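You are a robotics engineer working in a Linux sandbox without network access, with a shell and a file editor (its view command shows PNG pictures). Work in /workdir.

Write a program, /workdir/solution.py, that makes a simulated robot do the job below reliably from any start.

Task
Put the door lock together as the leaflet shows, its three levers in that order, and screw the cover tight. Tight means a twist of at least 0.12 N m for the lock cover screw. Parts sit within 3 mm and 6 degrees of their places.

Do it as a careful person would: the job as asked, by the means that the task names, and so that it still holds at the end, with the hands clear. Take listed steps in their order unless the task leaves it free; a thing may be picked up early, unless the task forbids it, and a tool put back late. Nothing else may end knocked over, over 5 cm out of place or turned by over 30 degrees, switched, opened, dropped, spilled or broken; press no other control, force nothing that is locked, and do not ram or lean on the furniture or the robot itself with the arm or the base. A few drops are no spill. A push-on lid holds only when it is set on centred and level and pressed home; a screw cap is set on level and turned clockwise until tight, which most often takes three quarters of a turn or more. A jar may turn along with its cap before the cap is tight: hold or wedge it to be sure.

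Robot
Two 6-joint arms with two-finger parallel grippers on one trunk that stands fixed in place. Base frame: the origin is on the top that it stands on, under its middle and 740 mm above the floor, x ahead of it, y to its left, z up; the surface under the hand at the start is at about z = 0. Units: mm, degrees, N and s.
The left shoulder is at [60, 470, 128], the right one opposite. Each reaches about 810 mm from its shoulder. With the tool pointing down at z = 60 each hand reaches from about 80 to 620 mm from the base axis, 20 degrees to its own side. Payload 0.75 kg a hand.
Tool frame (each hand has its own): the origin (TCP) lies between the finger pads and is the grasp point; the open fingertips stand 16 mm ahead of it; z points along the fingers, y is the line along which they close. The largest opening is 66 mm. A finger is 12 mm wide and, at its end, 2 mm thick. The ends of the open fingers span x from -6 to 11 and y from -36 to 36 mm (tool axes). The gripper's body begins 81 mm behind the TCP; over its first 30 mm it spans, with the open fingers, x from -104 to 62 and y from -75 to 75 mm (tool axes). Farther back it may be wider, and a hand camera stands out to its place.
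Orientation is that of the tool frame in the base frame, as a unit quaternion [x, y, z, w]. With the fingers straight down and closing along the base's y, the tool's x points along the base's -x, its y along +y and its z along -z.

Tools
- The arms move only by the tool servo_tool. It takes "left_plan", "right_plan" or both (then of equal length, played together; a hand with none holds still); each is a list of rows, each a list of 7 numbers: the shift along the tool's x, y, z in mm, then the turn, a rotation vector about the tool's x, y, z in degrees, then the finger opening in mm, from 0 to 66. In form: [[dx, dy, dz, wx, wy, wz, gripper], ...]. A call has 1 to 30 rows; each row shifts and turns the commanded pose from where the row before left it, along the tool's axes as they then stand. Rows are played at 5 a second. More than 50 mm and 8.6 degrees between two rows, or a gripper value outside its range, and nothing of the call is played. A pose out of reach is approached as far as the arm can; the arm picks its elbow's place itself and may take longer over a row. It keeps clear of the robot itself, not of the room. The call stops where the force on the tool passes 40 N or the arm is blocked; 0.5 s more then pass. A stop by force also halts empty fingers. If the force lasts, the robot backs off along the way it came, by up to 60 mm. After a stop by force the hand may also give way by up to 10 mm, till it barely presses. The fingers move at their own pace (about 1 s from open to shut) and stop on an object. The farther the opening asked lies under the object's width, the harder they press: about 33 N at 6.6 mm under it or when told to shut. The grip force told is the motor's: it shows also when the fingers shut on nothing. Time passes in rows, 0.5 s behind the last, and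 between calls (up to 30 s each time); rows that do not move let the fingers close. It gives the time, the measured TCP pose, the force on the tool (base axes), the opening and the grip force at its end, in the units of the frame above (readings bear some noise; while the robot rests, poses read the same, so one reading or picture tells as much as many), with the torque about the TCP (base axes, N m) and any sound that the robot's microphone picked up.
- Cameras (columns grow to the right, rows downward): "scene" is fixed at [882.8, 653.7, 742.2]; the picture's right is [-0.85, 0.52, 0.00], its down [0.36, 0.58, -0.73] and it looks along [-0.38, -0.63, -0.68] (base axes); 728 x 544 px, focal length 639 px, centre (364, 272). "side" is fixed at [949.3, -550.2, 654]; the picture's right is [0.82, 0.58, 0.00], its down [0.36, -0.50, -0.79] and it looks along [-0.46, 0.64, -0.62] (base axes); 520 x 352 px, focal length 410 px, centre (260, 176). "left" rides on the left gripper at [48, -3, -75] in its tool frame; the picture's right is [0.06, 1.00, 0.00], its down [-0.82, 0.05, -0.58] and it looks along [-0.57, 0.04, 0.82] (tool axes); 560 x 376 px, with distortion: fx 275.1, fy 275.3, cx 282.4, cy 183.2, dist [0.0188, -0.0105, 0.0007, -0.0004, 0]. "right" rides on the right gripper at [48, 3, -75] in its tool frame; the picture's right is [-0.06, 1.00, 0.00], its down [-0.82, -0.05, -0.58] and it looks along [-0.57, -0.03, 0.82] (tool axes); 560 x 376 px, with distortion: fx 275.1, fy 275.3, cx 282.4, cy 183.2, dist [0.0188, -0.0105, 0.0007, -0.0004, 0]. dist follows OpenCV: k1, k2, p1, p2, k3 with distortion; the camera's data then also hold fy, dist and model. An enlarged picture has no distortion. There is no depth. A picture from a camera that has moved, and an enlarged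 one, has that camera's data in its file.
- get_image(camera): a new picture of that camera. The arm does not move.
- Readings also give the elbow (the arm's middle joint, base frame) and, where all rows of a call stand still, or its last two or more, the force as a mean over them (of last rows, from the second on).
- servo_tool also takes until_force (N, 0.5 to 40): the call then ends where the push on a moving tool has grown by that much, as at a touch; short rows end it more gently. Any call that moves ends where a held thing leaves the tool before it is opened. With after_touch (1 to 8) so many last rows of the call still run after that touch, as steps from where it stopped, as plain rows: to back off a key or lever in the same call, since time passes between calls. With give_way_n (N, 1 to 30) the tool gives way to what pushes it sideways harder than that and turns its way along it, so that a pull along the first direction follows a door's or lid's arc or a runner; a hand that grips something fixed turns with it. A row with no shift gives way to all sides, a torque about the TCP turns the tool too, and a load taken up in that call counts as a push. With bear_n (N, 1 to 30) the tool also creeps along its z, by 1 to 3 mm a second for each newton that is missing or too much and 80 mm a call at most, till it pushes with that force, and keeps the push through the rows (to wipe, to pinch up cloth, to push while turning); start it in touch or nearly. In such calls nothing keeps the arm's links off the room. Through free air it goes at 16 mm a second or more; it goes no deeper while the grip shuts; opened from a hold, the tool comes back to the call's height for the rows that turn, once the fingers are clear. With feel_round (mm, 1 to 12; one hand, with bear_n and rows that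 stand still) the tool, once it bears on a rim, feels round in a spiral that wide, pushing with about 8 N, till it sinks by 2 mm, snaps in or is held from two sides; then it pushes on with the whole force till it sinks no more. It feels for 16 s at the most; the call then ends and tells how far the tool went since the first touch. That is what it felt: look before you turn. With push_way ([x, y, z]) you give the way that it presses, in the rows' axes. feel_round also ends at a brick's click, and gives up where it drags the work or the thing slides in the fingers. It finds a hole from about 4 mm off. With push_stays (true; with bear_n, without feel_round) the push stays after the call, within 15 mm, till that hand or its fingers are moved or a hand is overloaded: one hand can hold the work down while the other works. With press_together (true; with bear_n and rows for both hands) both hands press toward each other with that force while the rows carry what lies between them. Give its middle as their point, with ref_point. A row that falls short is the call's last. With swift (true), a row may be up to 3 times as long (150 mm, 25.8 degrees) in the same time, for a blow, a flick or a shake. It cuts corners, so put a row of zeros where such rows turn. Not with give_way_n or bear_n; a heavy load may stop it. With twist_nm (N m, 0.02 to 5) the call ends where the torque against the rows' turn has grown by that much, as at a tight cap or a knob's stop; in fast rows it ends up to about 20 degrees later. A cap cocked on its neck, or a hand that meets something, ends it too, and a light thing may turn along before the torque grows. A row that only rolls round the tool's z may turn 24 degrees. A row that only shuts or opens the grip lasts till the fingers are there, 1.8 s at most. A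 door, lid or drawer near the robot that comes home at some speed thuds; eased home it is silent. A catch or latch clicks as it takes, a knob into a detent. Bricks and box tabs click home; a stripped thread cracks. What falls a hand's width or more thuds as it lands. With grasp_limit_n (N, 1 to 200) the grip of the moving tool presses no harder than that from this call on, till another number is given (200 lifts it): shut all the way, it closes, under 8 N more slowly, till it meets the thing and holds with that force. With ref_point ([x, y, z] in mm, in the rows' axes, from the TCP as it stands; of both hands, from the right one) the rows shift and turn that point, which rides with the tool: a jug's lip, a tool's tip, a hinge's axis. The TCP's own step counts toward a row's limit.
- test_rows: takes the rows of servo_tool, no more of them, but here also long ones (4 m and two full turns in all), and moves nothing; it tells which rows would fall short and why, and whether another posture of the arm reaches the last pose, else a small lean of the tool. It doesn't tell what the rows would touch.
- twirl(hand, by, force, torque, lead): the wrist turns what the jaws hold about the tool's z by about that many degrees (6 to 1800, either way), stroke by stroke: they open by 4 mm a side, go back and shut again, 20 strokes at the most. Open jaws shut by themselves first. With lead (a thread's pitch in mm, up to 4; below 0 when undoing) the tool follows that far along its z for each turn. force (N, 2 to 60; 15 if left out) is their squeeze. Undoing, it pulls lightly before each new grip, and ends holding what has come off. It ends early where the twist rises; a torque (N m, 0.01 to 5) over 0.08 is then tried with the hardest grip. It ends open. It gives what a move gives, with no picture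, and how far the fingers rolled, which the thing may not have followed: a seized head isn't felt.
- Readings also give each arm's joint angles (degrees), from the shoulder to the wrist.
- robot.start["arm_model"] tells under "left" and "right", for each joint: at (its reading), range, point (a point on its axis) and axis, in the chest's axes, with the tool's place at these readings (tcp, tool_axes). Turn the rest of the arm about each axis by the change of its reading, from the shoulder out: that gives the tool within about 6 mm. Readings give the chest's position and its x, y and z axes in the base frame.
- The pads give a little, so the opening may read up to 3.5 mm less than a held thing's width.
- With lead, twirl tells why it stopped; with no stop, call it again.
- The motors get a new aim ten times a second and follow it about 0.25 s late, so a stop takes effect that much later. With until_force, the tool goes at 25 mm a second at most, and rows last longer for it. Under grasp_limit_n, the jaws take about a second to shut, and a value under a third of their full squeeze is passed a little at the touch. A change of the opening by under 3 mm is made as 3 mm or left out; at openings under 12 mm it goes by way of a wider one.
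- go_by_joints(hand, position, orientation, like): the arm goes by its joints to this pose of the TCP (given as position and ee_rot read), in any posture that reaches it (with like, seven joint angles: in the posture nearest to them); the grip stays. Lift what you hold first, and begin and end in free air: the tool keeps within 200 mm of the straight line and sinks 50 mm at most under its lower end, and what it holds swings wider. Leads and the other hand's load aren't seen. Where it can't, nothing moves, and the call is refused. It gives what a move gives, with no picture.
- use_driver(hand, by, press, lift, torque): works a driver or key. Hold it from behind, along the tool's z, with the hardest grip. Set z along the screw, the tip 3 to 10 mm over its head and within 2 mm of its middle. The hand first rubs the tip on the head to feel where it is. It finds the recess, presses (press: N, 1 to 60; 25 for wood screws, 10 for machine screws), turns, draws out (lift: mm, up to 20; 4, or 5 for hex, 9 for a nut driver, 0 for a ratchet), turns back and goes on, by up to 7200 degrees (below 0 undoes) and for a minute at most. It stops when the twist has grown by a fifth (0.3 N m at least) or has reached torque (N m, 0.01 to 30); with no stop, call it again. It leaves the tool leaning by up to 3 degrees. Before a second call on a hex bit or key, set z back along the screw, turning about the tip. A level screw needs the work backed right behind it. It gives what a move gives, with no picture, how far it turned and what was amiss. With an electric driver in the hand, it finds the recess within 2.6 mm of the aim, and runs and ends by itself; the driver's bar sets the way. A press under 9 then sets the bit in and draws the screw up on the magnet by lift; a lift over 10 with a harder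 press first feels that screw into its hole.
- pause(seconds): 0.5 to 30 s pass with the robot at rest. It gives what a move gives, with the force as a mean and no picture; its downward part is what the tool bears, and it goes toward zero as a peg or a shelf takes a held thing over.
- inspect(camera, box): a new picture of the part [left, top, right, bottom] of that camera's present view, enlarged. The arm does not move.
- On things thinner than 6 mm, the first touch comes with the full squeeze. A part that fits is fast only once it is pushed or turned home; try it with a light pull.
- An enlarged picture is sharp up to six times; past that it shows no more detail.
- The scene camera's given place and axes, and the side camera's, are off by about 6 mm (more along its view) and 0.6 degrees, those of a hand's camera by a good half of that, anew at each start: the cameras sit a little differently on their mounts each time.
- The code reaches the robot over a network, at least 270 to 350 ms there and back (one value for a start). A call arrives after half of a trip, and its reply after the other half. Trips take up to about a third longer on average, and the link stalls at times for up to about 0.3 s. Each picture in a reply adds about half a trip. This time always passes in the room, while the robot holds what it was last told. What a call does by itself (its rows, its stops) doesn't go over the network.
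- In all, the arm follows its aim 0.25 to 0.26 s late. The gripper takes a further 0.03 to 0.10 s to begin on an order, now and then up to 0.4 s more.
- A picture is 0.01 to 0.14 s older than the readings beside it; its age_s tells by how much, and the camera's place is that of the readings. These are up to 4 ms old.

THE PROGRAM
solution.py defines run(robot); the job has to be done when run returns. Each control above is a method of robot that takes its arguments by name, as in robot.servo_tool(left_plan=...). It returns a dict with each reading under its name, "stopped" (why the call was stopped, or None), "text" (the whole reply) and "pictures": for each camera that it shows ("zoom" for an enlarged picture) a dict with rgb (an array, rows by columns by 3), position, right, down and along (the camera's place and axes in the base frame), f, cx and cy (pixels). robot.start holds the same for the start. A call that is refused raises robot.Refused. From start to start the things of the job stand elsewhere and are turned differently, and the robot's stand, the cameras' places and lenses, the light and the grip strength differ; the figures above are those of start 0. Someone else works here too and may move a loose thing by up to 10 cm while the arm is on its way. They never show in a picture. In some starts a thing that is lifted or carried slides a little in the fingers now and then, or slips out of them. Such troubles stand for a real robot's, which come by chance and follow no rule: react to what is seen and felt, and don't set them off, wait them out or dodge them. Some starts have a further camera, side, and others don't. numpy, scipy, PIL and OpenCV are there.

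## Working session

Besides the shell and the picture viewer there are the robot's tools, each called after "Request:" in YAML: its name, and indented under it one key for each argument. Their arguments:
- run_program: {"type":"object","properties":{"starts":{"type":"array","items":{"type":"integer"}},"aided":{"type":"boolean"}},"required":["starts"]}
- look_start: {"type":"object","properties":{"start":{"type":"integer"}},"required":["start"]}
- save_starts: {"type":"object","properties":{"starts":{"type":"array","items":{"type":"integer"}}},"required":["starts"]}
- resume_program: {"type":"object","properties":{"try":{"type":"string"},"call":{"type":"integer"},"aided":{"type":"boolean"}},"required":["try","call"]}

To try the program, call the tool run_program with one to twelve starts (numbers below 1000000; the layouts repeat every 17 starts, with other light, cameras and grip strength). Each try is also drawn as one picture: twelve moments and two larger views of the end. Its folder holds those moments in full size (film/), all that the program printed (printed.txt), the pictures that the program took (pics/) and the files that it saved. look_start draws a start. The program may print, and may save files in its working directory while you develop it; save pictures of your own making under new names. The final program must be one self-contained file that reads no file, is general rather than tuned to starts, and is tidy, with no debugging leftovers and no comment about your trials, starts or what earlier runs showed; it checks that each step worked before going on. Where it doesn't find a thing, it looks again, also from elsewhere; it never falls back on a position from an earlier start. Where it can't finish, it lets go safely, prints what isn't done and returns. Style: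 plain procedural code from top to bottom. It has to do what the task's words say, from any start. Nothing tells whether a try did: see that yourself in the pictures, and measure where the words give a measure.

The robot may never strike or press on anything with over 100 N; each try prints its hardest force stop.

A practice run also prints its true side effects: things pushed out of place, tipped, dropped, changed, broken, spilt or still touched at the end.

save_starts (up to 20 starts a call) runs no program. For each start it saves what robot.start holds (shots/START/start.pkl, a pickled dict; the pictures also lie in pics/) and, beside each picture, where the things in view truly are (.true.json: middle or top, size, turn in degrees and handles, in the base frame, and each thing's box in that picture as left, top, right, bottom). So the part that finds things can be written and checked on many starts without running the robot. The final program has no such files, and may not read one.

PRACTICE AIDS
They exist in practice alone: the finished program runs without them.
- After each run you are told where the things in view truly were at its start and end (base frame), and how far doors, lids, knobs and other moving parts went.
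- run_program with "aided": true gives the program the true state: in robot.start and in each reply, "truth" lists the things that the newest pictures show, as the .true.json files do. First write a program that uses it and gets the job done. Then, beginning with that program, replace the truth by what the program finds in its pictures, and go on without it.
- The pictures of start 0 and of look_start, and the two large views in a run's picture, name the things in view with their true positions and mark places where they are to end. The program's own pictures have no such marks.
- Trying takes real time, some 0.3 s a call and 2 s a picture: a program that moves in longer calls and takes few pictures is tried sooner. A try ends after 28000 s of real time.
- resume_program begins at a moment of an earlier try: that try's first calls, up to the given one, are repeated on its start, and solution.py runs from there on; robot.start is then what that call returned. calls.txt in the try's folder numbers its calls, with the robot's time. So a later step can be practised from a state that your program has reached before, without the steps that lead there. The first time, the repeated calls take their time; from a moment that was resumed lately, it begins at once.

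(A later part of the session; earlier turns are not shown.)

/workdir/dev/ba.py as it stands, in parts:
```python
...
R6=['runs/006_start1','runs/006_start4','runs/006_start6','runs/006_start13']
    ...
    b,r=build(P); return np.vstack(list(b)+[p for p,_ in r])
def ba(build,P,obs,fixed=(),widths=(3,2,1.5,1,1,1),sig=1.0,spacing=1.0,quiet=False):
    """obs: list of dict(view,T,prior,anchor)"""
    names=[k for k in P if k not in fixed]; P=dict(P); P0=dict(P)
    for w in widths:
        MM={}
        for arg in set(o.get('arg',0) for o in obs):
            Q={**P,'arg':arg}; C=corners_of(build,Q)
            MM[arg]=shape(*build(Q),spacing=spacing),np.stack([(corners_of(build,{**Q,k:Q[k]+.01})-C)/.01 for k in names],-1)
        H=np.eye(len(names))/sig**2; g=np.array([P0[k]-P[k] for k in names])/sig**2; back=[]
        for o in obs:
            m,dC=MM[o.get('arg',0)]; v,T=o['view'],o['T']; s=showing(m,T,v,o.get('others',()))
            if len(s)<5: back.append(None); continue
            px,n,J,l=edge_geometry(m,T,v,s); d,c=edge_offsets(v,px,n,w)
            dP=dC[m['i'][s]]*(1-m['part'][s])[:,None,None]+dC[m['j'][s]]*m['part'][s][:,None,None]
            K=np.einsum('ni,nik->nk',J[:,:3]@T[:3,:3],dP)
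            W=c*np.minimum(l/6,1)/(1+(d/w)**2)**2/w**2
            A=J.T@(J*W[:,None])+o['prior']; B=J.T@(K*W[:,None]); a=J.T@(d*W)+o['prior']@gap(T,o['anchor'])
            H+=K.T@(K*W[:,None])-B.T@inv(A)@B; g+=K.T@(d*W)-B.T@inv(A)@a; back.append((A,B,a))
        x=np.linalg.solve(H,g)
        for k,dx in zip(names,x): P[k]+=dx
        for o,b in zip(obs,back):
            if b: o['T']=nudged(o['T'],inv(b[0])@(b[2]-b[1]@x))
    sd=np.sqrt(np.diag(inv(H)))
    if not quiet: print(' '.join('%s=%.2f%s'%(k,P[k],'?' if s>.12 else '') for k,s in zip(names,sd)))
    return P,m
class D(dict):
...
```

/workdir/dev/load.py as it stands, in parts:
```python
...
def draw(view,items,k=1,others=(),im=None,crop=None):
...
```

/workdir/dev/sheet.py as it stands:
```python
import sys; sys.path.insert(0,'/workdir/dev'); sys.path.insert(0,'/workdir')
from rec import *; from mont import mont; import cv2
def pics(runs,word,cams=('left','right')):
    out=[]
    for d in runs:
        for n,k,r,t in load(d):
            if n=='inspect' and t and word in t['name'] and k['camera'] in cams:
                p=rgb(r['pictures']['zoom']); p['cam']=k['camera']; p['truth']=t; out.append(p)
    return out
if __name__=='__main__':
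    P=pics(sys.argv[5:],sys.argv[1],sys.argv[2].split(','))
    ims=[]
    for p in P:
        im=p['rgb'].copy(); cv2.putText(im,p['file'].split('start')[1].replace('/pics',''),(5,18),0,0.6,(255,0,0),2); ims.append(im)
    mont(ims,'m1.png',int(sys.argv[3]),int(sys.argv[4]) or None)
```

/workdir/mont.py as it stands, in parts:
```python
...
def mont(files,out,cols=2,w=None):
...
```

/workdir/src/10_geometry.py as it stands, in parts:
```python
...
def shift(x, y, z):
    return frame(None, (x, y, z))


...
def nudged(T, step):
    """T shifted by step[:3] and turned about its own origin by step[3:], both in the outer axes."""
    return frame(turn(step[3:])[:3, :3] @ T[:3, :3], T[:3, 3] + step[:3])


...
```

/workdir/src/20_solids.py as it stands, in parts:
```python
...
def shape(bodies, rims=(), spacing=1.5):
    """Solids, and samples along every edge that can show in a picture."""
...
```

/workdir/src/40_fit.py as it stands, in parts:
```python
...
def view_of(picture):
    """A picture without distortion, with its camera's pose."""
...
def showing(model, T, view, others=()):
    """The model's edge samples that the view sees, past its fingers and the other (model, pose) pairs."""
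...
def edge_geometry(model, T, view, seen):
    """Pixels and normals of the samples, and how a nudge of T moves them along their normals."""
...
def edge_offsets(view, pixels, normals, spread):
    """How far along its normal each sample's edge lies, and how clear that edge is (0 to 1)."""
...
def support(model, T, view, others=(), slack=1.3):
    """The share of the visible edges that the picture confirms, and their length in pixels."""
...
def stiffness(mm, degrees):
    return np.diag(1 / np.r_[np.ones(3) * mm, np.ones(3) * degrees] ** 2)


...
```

View /workdir/m1.png

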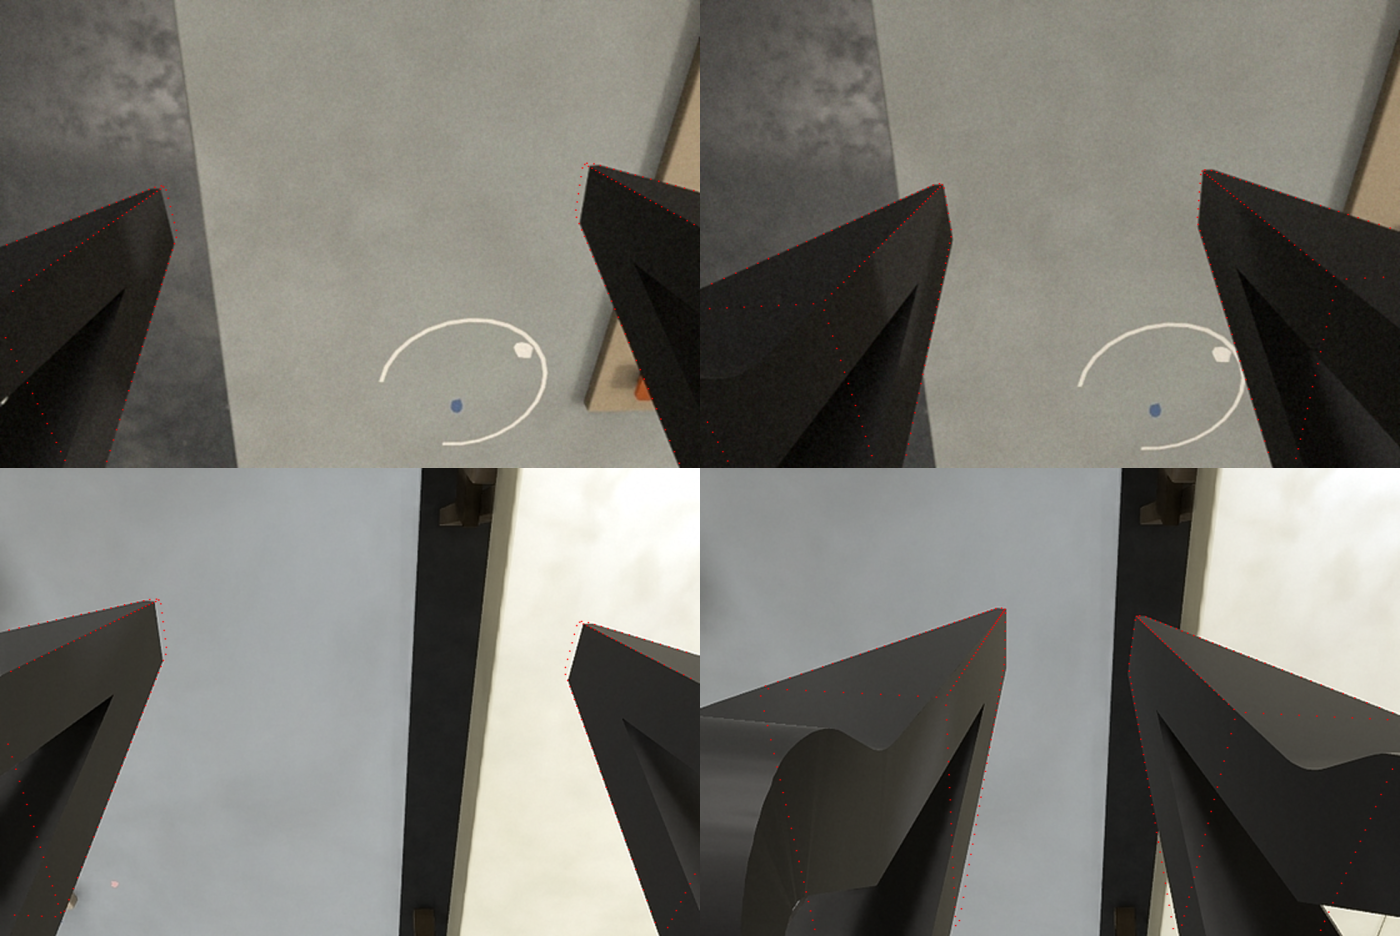

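```bash
cd /workdir; python3 - <<'EOF'
s=open('dev/ba.py').read()
s=s.replace("for arg in set(o.get('arg',0) for o in obs):","for arg in set(a for o in obs for _,a in o.get('views',[(0,0)])):")
a=s.index("            m,dC=MM["); b=s.index("            A=J.T@")
s=s[:a]+"""            T=o['T']; rows=[]
            for v,arg in o.get('views') or [(o['view'],0)]:
                m,dC=MM[arg]; s=showing(m,T,v,o.get('others',()))
                if use: s=s[use(m,s)]
                if len(s)<5: continue
                px,n,J,l=edge_geometry(m,T,v,s); d,c=edge_offsets(v,px,n,w)
                dP=dC[m['i'][s]]*(1-m['part'][s])[:,None,None]+dC[m['j'][s]]*m['part'][s][:,None,None]
                rows.append((J,np.einsum('ni,nik->nk',J[:,:3]@T[:3,:3],dP),d,c*np.minimum(l/6,1)/(1+(d/w)**2)**2/w**2))
            if not rows: back.append(None); continue
            J,K,d,W=(np.concatenate(c) for c in zip(*rows))
"""+s[b:]
s=s.replace("quiet=False","quiet=False,use=None")
open('dev/ba.py','w').write(s)
EOF
cat > dev/m_fing.py <<'EOF'
from ba import *
MOUNT={'left':nudged(np.eye(4),np.array([47.9,-2.78,-75.1,-28.03,-26.46,83.61])),'right':nudged(np.eye(4),np.array([47.95,2.76,-75.2,-26.84,-28.51,90.22]))}
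def build(P):
    p=D(P); w=p.arg/2+p.g
    f=np.array([(p.x1,w,16),(p.x1,w+p.t,16),(p.x1-p.wd,w+p.t,16),(p.x1-p.wd,w,16),(p.X1,w+p.yi,-30),(p.X1,w+p.yo,-30),(p.X0,w+p.yo,-30),(p.X0,w+p.yi,-30)])
    return [f,f*[1,-1,1]],[]
P=dict(x1=5,t=1.5,wd=9.3,X1=15.5,X0=-15,yi=1,yo=18,g=0)
obs=[]
def use(m,s): return m['points'][s,2]>-25
for d in R6:
  for h in MOUNT:
    V=[]
    for p,w in zip(pics([d],'fingers',(h,)),(66,40,20)):
        v=view_of(p); v['pose']=MOUNT[h]; V.append((v,w))
    pr=stiffness(5,.3); v=V[0][0]; m=shape(*build({**P,'arg':66}),spacing=.4)
    best=max((fit(m,shift(x,y,z),[v],pr,2,anchor=np.eye(4))[0] for x in(-4,0,4,8) for y in(-4,0,4) for z in(-4,4)),key=lambda T:support(m,T,v,slack=2)[0])
    obs.append(dict(views=V,T=best,prior=pr,anchor=np.eye(4),h=h))
for k in range(2): P,m=ba(build,P,obs,fixed=('x1',),widths=(8,6,6,4,4,3,2,1.5,1,1),sig=5,use=use,spacing=.4)
for o in obs: print(o['h'],gap(np.eye(4),o['T']),(inv(o['T'])@MOUNT[o['h']])[:3,3]-MOUNT[o['h']][:3,3],[round(support(shape(*build({**P,'arg':w})),o['T'],v)[0],2) for v,w in o['views']])
mont([draw(v,[(shape(*build({**P,'arg':w})),o['T'])],2)[100:600] for o in (obs[0],obs[6]) for v,w in o['views'][::2]],'m1.png',2,800)
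EOF
python3 dev/m_fing.py
```

```text
t=1.62 wd=9.96 X1=14.01 X0=-21.48? yi=4.62 yo=22.60 g=-0.06
t=1.62 wd=9.96 X1=14.00 X0=-21.49? yi=4.62 yo=22.60 g=-0.06
left [ 4.37  2.1   2.45  0.21 -0.08 -0.26] [-4.46 -2.18 -2.49] [0.87, 0.62, 0.5]
right [ 2.47  0.02 -2.8   0.01  0.1   0.06] [-2.35 -0.09  2.87] [0.8, 0.62, 0.56]
left [ 1.07 -1.24  2.3   0.13 -0.15  0.22] [-1.27  0.89 -2.42] [0.85, 0.6, 0.49]
right [-0.04  2.61 -0.6  -0.41  0.11 -0.04] [ 0.19 -2.04  0.69] [0.82, 0.64, 0.54]
left [ 1.15  1.93  0.7  -0.39 -0.27 -0.08] [-1.5  -1.34 -0.95] [0.87, 0.62, 0.53]
right [ 5.27 -0.31 -4.55 -0.01  0.28  0.03] [-4.92  0.31  4.76] [0.88, 0.66, 0.59]
left [11.19 -1.91 -7.57  0.14 -0.06 -0.13] [-11.26   1.83   7.54] [0.94, 0.7, 0.56]
right [ 5.67  1.4   0.58 -0.03 -0.08 -0.18] [-5.77 -1.23 -0.63] [0.82, 0.61, 0.52]
```

View /workdir/m1.png

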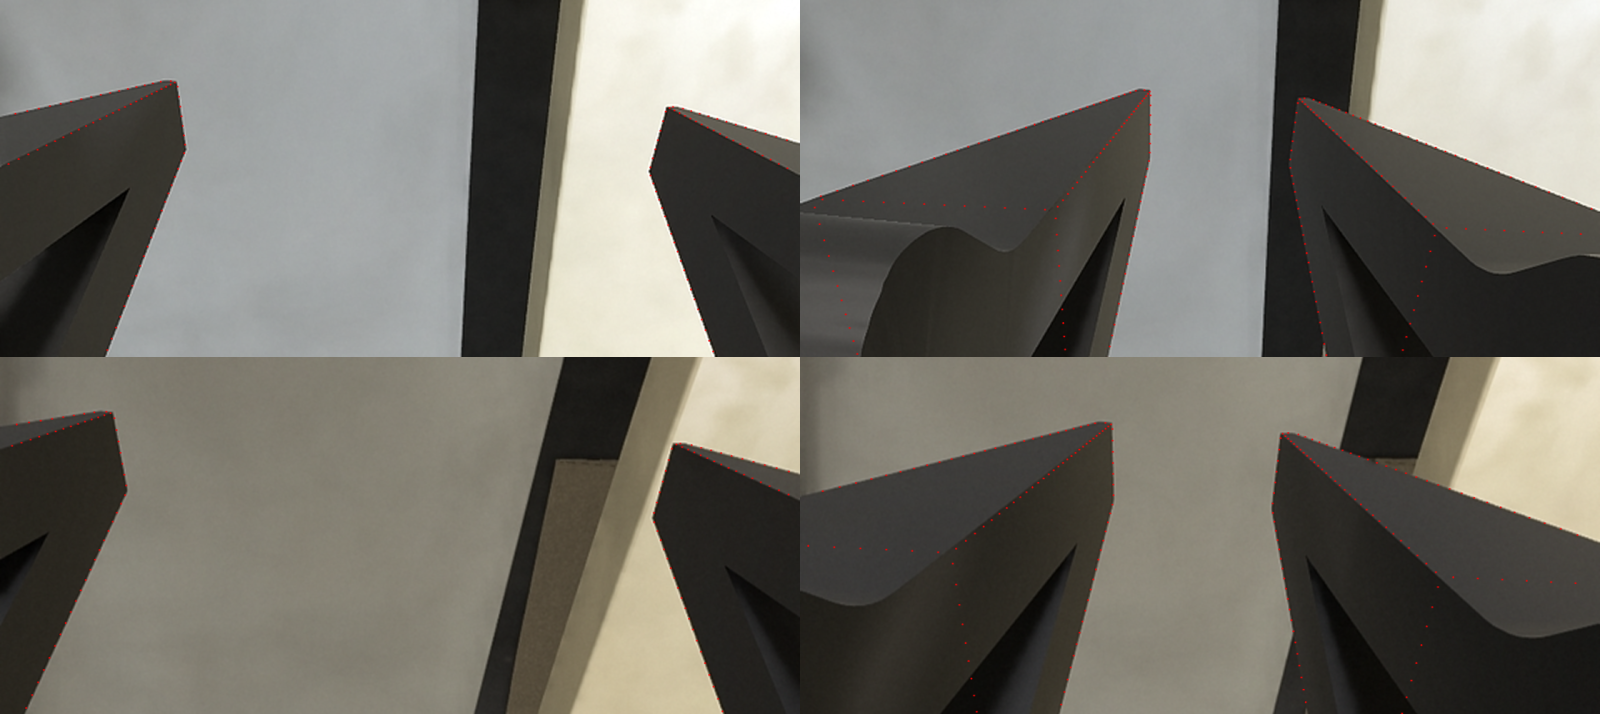

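```bash
cd /workdir && ls -la . src dev runs
```

```text
.:
total 2660
drwxr-xr-x  8 agent agent    4096 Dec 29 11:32 .
drwxr-xr-x 22 root  root     4096 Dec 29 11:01 ..
-rw-r--r--  1 agent agent   38731 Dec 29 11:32 case_ba.pkl
drwxr-xr-x  3 agent agent    4096 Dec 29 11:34 dev
-rw-r--r--  1 agent agent     396 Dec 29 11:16 leaf.py
-rw-r--r--  1 agent agent  913639 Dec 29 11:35 m1.png
-rw-r--r--  1 agent agent 1710068 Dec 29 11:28 m2.png
-rw-r--r--  1 agent agent     703 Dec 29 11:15 mont.py
drwxr-xr-x  2 agent agent    4096 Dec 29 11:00 pics
-rw-r--r--  1 agent agent    1078 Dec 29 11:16 plotlay.py
drwxr-xr-x 11 agent agent    4096 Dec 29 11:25 runs
drwxr-xr-x 19 agent agent    4096 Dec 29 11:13 shots
-rw-r--r--  1 agent agent    3428 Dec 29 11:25 solution.py
drwxr-xr-x  2 agent agent    4096 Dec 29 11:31 src
drwxr-xr-x  3 agent agent    4096 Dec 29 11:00 start0

dev:
total 52
drwxr-xr-x 3 agent agent 4096 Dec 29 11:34 .
drwxr-xr-x 8 agent agent 4096 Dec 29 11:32 ..
drwxr-xr-x 2 agent agent 4096 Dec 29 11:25 __pycache__
-rw-r--r-- 1 agent agent  407 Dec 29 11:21 an1.py
-rw-r--r-- 1 agent agent  694 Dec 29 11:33 an2.py
-rw-r--r-- 1 agent agent 1097 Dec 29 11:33 an3.py
-rw-r--r-- 1 agent agent 2052 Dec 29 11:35 ba.py
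-rw-r--r-- 1 agent agent 1794 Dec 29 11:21 kin.py
-rw-r--r-- 1 agent agent 1837 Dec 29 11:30 load.py
-rw-r--r-- 1 agent agent 2409 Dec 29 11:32 m_case.py
-rw-r--r-- 1 agent agent 1389 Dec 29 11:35 m_fing.py
-rw-r--r-- 1 agent agent 1355 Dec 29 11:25 rec.py
-rw-r--r-- 1 agent agent  737 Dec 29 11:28 sheet.py

runs:
total 44
drwxr-xr-x 11 agent agent 4096 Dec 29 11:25 .
drwxr-xr-x  8 agent agent 4096 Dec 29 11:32 ..
drwxr-xr-x  4 agent agent 4096 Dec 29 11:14 002_start6
drwxr-xr-x  4 agent agent 4096 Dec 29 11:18 003_start0
drwxr-xr-x  4 agent agent 4096 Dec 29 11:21 004_start0
drwxr-xr-x  4 agent agent 4096 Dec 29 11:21 004_start18
drwxr-xr-x  4 agent agent 4096 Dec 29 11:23 005_start0
drwxr-xr-x  4 agent agent 4096 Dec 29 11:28 006_start1
drwxr-xr-x  4 agent agent 4096 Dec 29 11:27 006_start13
drwxr-xr-x  4 agent agent 4096 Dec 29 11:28 006_start4
drwxr-xr-x  4 agent agent 4096 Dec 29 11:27 006_start6

src:
total 32
drwxr-xr-x 2 agent agent 4096 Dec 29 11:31 .
drwxr-xr-x 8 agent agent 4096 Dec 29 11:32 ..
-rw-r--r-- 1 agent agent 1943 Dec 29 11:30 10_geometry.py
-rw-r--r-- 1 agent agent 3974 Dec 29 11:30 20_solids.py
-rw-r--r-- 1 agent agent 6965 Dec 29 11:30 40_fit.py
-rw-r--r-- 1 agent agent 4342 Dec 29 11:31 45_search.py
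```

```bash
cd /workdir && cat src/10_geometry.py src/20_solids.py
```

```text
import itertools

import cv2
import numpy as np
from numpy.linalg import inv, norm
from scipy.spatial import ConvexHull
from scipy.spatial.transform import Rotation

# ---------------------------------------------------------------- frames (mm, degrees)


def frame(R=None, p=(0, 0, 0)):
    T = np.eye(4)
    T[:3, 3] = p
    if R is not None:
        T[:3, :3] = R
    return T


def turn(vector):
    return frame(cv2.Rodrigues(np.radians(np.asarray(vector, float)))[0])


def turn_of(T):
    return Rotation.from_matrix(T[:3, :3]).as_rotvec(degrees=True)


def shift(x, y, z):
    return frame(None, (x, y, z))


def rx(a):
    return turn((a, 0, 0))


def ry(a):
    return turn((0, a, 0))


def rz(a):
    return turn((0, 0, a))


def apply(T, points):
    return np.asarray(points, float) @ T[:3, :3].T + T[:3, 3]


def unit(v):
    v = np.asarray(v, float)
    return v / np.maximum(norm(v, axis=-1, keepdims=True), 1e-12)


def wrap(a):
    return (a + 180) % 360 - 180


def heading(v):
    return np.degrees(np.arctan2(v[1], v[0]))


def angle(a, b):
    return np.degrees(np.arccos(np.clip(unit(a) @ unit(b), -1, 1)))


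def nudged(T, step):
    """T shifted by step[:3] and turned about its own origin by step[3:], both in the outer axes."""
    return frame(turn(step[3:])[:3, :3] @ T[:3, :3], T[:3, 3] + step[:3])


def gap(A, B):
    """The step that nudges A into B."""
    return np.r_[B[:3, 3] - A[:3, 3], turn_of(B[:3, :3] @ A[:3, :3].T)]


def near(A, B, mm, degrees):
    step = gap(A, B)
    return norm(step[:3]) <= mm and norm(step[3:]) <= degrees


def swing(a, b):
    """The least turn that takes direction a into direction b."""
    axis = np.cross(unit(a), unit(b))
    if norm(axis) < 1e-9:
        axis = np.cross(unit(a), (0.6, 0.8, 0.01))
    return turn(unit(axis) * angle(a, b))


def level(T):
    return rz(heading(T[:3, 0])) + shift(*T[:3, 3]) - np.eye(4)


DOWN = ry(180)
UP = np.array([0.0, 0.0, 1.0])

# ---------------------------------------------------------------- shapes as convex solids and their edges


def prism(outline, z0, z1):
    return np.array([(x, y, z) for z in (z0, z1) for x, y in outline], float)


def box(x0, x1, y0, y1, z0, z1):
    return prism([(x0, y0), (x1, y0), (x1, y1), (x0, y1)], z0, z1)


def circle(x, y, r, n=24):
    return [(x + r * np.cos(a), y + r * np.sin(a)) for a in np.arange(n) * 2 * np.pi / n]


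def lathe(x, y, *rings, n=24):
    """A convex round body from (radius, height) pairs."""
    return np.array([(*p, z) for r, z in rings for p in circle(x, y, r, n)])


def rod(x, y, r, z0, z1):
    return lathe(x, y, (r, z0), (r, z1))


def rim(outline, z, facing=1):
    """The outline of a hole or mark on a level face."""
    return np.array([(x, y, z) for x, y in outline], float), UP * facing


def planes_of(points):
    equations = ConvexHull(points).equations
    return equations[np.unique(equations.round(4), axis=0, return_index=True)[1]]


def depth_in(solids, points):
    """How deep each point lies in the union of the solids; below zero outside."""
    return np.max([-(points @ s[:, :3].T + s[:, 3]).max(-1) for s in solids], axis=0)


def shape(bodies, rims=(), spacing=1.5):
    """Solids, and samples along every edge that can show in a picture."""
    corners = np.vstack(list(bodies) + [points for points, _ in rims])
    lines, base = [], 0
    for body in bodies:
        hull = ConvexHull(body)
        for i, neighbours in enumerate(hull.neighbors):
            for k, j in enumerate(neighbours):
                a, b = hull.equations[i, :3], hull.equations[j, :3]
                if i < j and a @ b < 0.9998:
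                    lines.append((*(np.delete(hull.simplices[i], k) + base), a, b, True))
        base += len(body)
    for points, facing in rims:
        lines += [(base + i, base + (i + 1) % len(points), facing, facing, False) for i in range(len(points))]
        base += len(points)
    samples = []
    for i, j, a, b, solid in lines:
        n = max(1, round(norm(corners[j] - corners[i]) / spacing))
        samples += [(i, j, (k + 0.5) / n, a, b, solid) for k in range(n)]
    i, j, part, a, b, solid = (np.array(column) for column in zip(*samples))
    along = corners[j] - corners[i]
    points = corners[i] + along * part[:, None]
    weight = norm(along, axis=1) / np.maximum(1, np.round(norm(along, axis=1) / spacing))
    solids = [planes_of(body) for body in bodies]
    around = np.radians(np.arange(16) * 22.5 + 11)[:, None, None]
    probes = points + 0.1 * (np.cos(around) * a + np.sin(around) * np.cross(unit(along), a))
    filled = (depth_in(solids, probes) > 0).sum(0)
    smooth = solid & ((a * b).sum(1) > 0.85)
    keep = ~solid | (smooth & (filled <= 8)) | (~smooth & (filled != 8) & (filled < 15))
    edges = dict(points=points, along=unit(along), a=a, b=b, smooth=smooth, weight=weight, i=i, j=j, part=part)
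    balls = [(body.mean(0), norm(body - body.mean(0), axis=1).max()) for body in bodies]
    return dict({key: value[keep] for key, value in edges.items()}, solids=solids, balls=balls, corners=corners,
                bodies=bodies)


def hidden(model, points, eye, grown=-0.06):
    """Which points the model hides from the eye; all in the model's frame."""
    rays = eye - points
    lengths = np.maximum((rays * rays).sum(1), 1e-9)
    out = np.zeros(len(points), bool)
    for planes, (middle, radius) in zip(model["solids"], model["balls"]):
        t = np.clip(((middle - points) * rays).sum(1) / lengths, 0, 1)
        close = np.flatnonzero(~out & (norm(points + t[:, None] * rays - middle, axis=1) < radius + max(grown, 0)))
        if len(close):
            rate = rays[close] @ planes[:, :3].T
            rate[np.abs(rate) < 1e-9] = 1e-9
            t = (grown - points[close] @ planes[:, :3].T - planes[:, 3]) / rate
            out[close] = np.where(rate < 0, t, 0).max(1).clip(0) < np.where(rate > 0, t, 1).min(1).clip(None, 1)
    return out
```

```bash
cd /workdir && cat src/40_fit.py src/45_search.py
```

```text
# ---------------------------------------------------------------- fitting shapes to pictures


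def view_of(picture):
    """A picture without distortion, with its camera's pose."""
    axes = np.column_stack([picture["right"], picture["down"], picture["along"]])
    pose = frame(Rotation.from_matrix(axes).as_matrix(), picture["position"])
    rgb = picture["rgb"]
    tone = np.log(cv2.GaussianBlur(rgb.astype(np.float32), (0, 0), 0.7) + 22)
    mix = np.array([[0.33, 0.34, 0.33], [1.0, -1.0, 0.0], [0.5, 0.5, -1.0]], np.float32)
    return dict(rgb=rgb, tone=cv2.transform(tone, mix), pose=pose, told=pose, f=picture["f"],
                centre=np.array([picture["cx"], picture["cy"]]) - 0.5, size=np.array(rgb.shape[1::-1]), blinds=[])


def project(view, points):
    local = (np.asarray(points, float) - view["pose"][:3, 3]) @ view["pose"][:3, :3]
    return view["centre"] + view["f"] * local[..., :2] / np.maximum(local[..., 2:], 1)


def rays_of(view, pixels):
    flat = (np.asarray(pixels, float) - view["centre"]) / view["f"]
    return np.concatenate([flat, np.ones_like(flat[..., :1])], -1) @ view["pose"][:3, :3].T


def on_plane(view, pixels, z):
    rays, eye = rays_of(view, pixels), view["pose"][:3, 3]
    return eye + rays * ((z - eye[2]) / np.minimum(rays[..., 2:], -1e-3))


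def inside(view, pixels, margin=3):
    return ((pixels > margin) & (pixels < view["size"] - 1 - margin)).all(-1)


def sample(image, pixels):
    grid = pixels.reshape(len(pixels), -1, 2).astype(np.float32)
    out = cv2.remap(image, grid[..., 0], grid[..., 1], cv2.INTER_LINEAR, borderMode=cv2.BORDER_REPLICATE)
    return out.reshape(pixels.shape[:-1] + image.shape[2:])


def facing(model, eye):
    """The samples on a sharp edge that faces the eye, or on a round body's outline."""
    rays = eye - model["points"]
    a, b = (rays * model["a"]).sum(1) > 0, (rays * model["b"]).sum(1) > 0
    return np.flatnonzero(np.where(model["smooth"], a != b, a | b))


def showing(model, T, view, others=()):
    """The model's edge samples that the view sees, past its fingers and the other (model, pose) pairs."""
    eye = view["pose"][:3, 3]
    local_eye = apply(inv(T), eye)
    seen = facing(model, local_eye)
    seen = seen[inside(view, project(view, apply(T, model["points"][seen])))]
    seen = seen[~hidden(model, model["points"][seen], local_eye)]
    blinds = [(other, view["pose"] @ pose, 0.5) for other, pose in view["blinds"]]
    for other, pose, grown in blinds + [(other, pose, -0.1) for other, pose in others]:
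        back = inv(pose)
        seen = seen[~hidden(other, apply(back @ T, model["points"][seen]), apply(back, eye), grown)]
    return seen


def edge_geometry(model, T, view, seen):
    """Pixels and normals of the samples, and how a nudge of T moves them along their normals."""
    points = apply(T, model["points"][seen])
    pixels = project(view, points)
    run = project(view, points + 0.1 * model["along"][seen] @ T[:3, :3].T) - pixels
    normals = unit(run[:, ::-1] * (1, -1))
    R = view["pose"][:3, :3]
    depth = np.maximum((points - view["pose"][:3, 3]) @ R[:, 2], 1)
    slope = np.column_stack([normals * view["f"], -((pixels - view["centre"]) * normals).sum(1)]) / depth[:, None] @ R.T
    jacobian = np.hstack([slope, np.radians(np.cross(points - T[:3, 3], slope))])
    return pixels, normals, jacobian, model["weight"][seen] * norm(run, axis=1) * 10


def edge_profiles(view, pixels, normals, reach):
    """Edge strength along each normal, at whole pixel steps from -reach to reach."""
    steps = np.arange(-reach - 1, reach + 2)[None, :, None]
    line = pixels[:, None] + steps * normals[:, None]
    side = (normals[:, ::-1] * (1, -1))[:, None]
    rows = [sample(view["tone"], line + k * side) for k in (-1.5, 0, 1.5)]
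    mean = sum(rows) / 3
    across = norm(mean[:, 2:] - mean[:, :-2], axis=2)
    return np.maximum(across - 0.5 * norm(rows[2] - rows[0], axis=2)[:, 1:-1], 0)


def edge_offsets(view, pixels, normals, spread):
    """How far along its normal each sample's edge lies, and how clear that edge is (0 to 1)."""
    reach = int(2.2 * spread + 2)
    strength = edge_profiles(view, pixels, normals, reach)
    low, mid, high = strength[:, :-2], strength[:, 1:-1], strength[:, 2:]
    offsets = np.arange(1 - reach, reach) + 0.5 * (high - low) / np.maximum(2 * mid - low - high, 1e-6)
    clear = np.where((mid >= low) & (mid > high), mid ** 2 / (mid ** 2 + 0.09 ** 2), 0)
    best = np.argmax(clear * np.sqrt(mid) * np.exp(-0.5 * np.minimum(offsets / spread, 9) ** 2), axis=1)
    rows = np.arange(len(pixels))
    return offsets[rows, best].clip(-reach, reach), clear[rows, best]


def support(model, T, view, others=(), slack=1.3):
    """The share of the visible edges that the picture confirms, and their length in pixels."""
    seen = showing(model, T, view, others)
    if len(seen) < 4:
        return 0.0, 0.0
    pixels, normals, _, length = edge_geometry(model, T, view, seen)
    offsets, clear = edge_offsets(view, pixels, normals, slack)
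    return float(length @ (clear * np.exp(-0.5 * (offsets / slack) ** 2)) / length.sum()), float(length.sum())


def stiffness(mm, degrees):
    return np.diag(1 / np.r_[np.ones(3) * mm, np.ones(3) * degrees] ** 2)


def fit(model, T, views, prior, spread, others=(), anchor=None):
    """Draw the model onto the edges in the views. spread is the first search width in mm; prior ties T to anchor.

    Returns the pose and the information that the pictures hold about it."""
    anchor = T if anchor is None else anchor
    scales = [view["f"] / norm(view["pose"][:3, 3] - T[:3, 3]) for view in views]
    widths = [max(spread * max(scales), 1.0)]
    while widths[-1] > 1.0:
        widths.append(max(widths[-1] / 1.6, 1.0))
    info, checked = np.zeros((6, 6)), None
    for width in widths + [1.0]:
        if checked is None or not near(T, checked, 1.0, 2.0):
            checked, visible = T, [showing(model, T, view, others) for view in views]
        rows = []
        for view, seen, scale in zip(views, visible, scales):
            own = max(width * scale / max(scales), 1.0)
            seen = seen[::1 + int(len(seen) * own / 2500)]
            if len(seen) > 3:
                pixels, normals, jacobian, length = edge_geometry(model, T, view, seen)
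                offsets, clear = edge_offsets(view, pixels, normals, own)
                rows.append((jacobian / own, offsets / own, clear * np.minimum(length / 6, 1)))
        if not rows:
            break
        jacobian, offsets, weight = (np.concatenate(column) for column in zip(*rows))
        step, pull = np.zeros(6), gap(T, anchor)
        for soft in (1.5, 1.0, 0.7, 0.6):
            robust = weight / (1 + ((offsets - jacobian @ step) / soft) ** 2) ** 2
            info = jacobian.T @ (jacobian * robust[:, None])
            step = np.linalg.solve(info + prior, jacobian.T @ (offsets * robust) + prior @ pull)
        T = nudged(T, step)
    return T, info

# ---------------------------------------------------------------- searching a level plane


def flatten(view, middle, reach, grain):
    """The picture laid onto the level plane through middle, with maps of its edges in eight directions."""
    n = int(reach / grain)
    steps = np.arange(-n, n + 1) * grain
    x, y = np.meshgrid(middle[0] + steps, middle[1] + steps)
    pixels = project(view, np.stack([x, y, np.full_like(x, middle[2])], -1))
    blur = 0.4 * grain * view["f"] / norm(view["pose"][:3, 3] - middle)
    tone = sample(cv2.GaussianBlur(view["tone"], (0, 0), max(blur, 0.3)), pixels)
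    valid = inside(view, pixels) & (sample(open_sight(view), pixels) > 0.99)
    valid = cv2.erode(valid.astype(np.uint8), np.ones((3, 3))) > 0
    gx, gy = (cv2.Sobel(tone, cv2.CV_32F, k, 1 - k, scale=0.25) for k in (1, 0))
    xx, xy, yy = ((a * b).sum(2) for a, b in ((gx, gx), (gx, gy), (gy, gy)))
    power, way = np.hypot(xx - yy, 2 * xy), np.arctan2(2 * xy, xx - yy)
    clear = power / (power + 0.13 ** 2) * valid
    maps = np.array([cv2.GaussianBlur(cv2.dilate(clear * np.cos(way - k * np.pi / 4).clip(0) ** 2, np.ones((2, 2))),
                                      (0, 0), 0.7) for k in range(8)], np.float32)
    maps -= 0.6 * np.array([cv2.blur(m, (9, 9)) for m in maps])
    maps[:, ~valid] = 0.12
    return dict(view=view, middle=np.asarray(middle, float), n=n, grain=grain, maps=maps, tone=tone, valid=valid)


def open_sight(view):
    """1 where the picture is not covered by the camera's own fingers."""
    if "open" not in view:
        view["open"] = np.ones(view["rgb"].shape[:2], np.float32)
        for model, pose in view["blinds"]:
            for body in model["bodies"]:
                outline = cv2.convexHull(project(view, apply(view["pose"] @ pose, body)).round().astype(np.int32))
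                cv2.fillConvexPoly(view["open"], outline, 0)
        view["open"] = cv2.erode(view["open"], np.ones((7, 7)))
    return view["open"]


def cells_of(flat, points):
    eye = flat["view"]["pose"][:3, 3]
    cast = eye + (points - eye) * ((flat["middle"][2] - eye[2]) / (points[:, 2:] - eye[2]))
    return (cast[:, :2] - flat["middle"][:2]) / flat["grain"] + flat["n"]


def sweep(flat, model, poses, reach, paint=None, keep=4):
    """Slide the model over the plane in each of the poses; the best distinct (score, pose) pairs.

    paint is (points of the model, map of how well each cell's colour suits them)."""
    r = int(reach / flat["grain"])
    pad = r + flat["n"]
    maps = np.pad(flat["maps"], ((0, 0), (pad, pad), (pad, pad)), constant_values=0.12)
    colour = np.pad(paint[1].astype(np.float32), pad) if paint else None
    eye, found = flat["view"]["pose"][:3, 3], []
    for T in poses:
        local_eye = apply(inv(T), eye)
        seen = facing(model, local_eye)
        total = np.cumsum(model["weight"][seen])
        seen = seen[np.unique(np.searchsorted(total, (np.arange(260) + 0.5) / 260 * total[-1]))]
        seen = seen[~hidden(model, model["points"][seen], local_eye)]
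        cells = cells_of(flat, apply(T, model["points"][seen]))
        run = cells_of(flat, apply(T, model["points"][seen] + 0.1 * model["along"][seen])) - cells
        bins = np.round(np.arctan2(run[:, 0], -run[:, 1]) / (np.pi / 8)).astype(int) % 8
        score = np.zeros((2 * r + 1, 2 * r + 1), np.float32)
        for k, (i, j) in zip(bins, (cells + 0.5).round().astype(int).clip(0, 2 * flat["n"]) + pad - r):
            score += maps[k, j:j + 2 * r + 1, i:i + 2 * r + 1]
        score /= max(len(seen), 1)
        if paint:
            for i, j in cells_of(flat, apply(T, paint[0])).round().astype(int).clip(0, 2 * flat["n"]) + pad - r:
                score += colour[j:j + 2 * r + 1, i:i + 2 * r + 1] / len(paint[0])
        for _ in range(min(keep, 3)):
            _, best, _, (i, j) = cv2.minMaxLoc(score)
            found.append((best, shift((i - r) * flat["grain"], (j - r) * flat["grain"], 0) @ T))
            cv2.circle(score, (i, j), 5, -9, -1)
    return distinct(found, keep, 3 * flat["grain"], 14)


def distinct(found, keep, mm, degrees):
    out = []
    for item in sorted(found, key=lambda item: -item[0]):
        if not any(near(item[1], other[1], mm, degrees) for other in out):
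            out.append(item)
            if len(out) == keep:
                break
    return out
```

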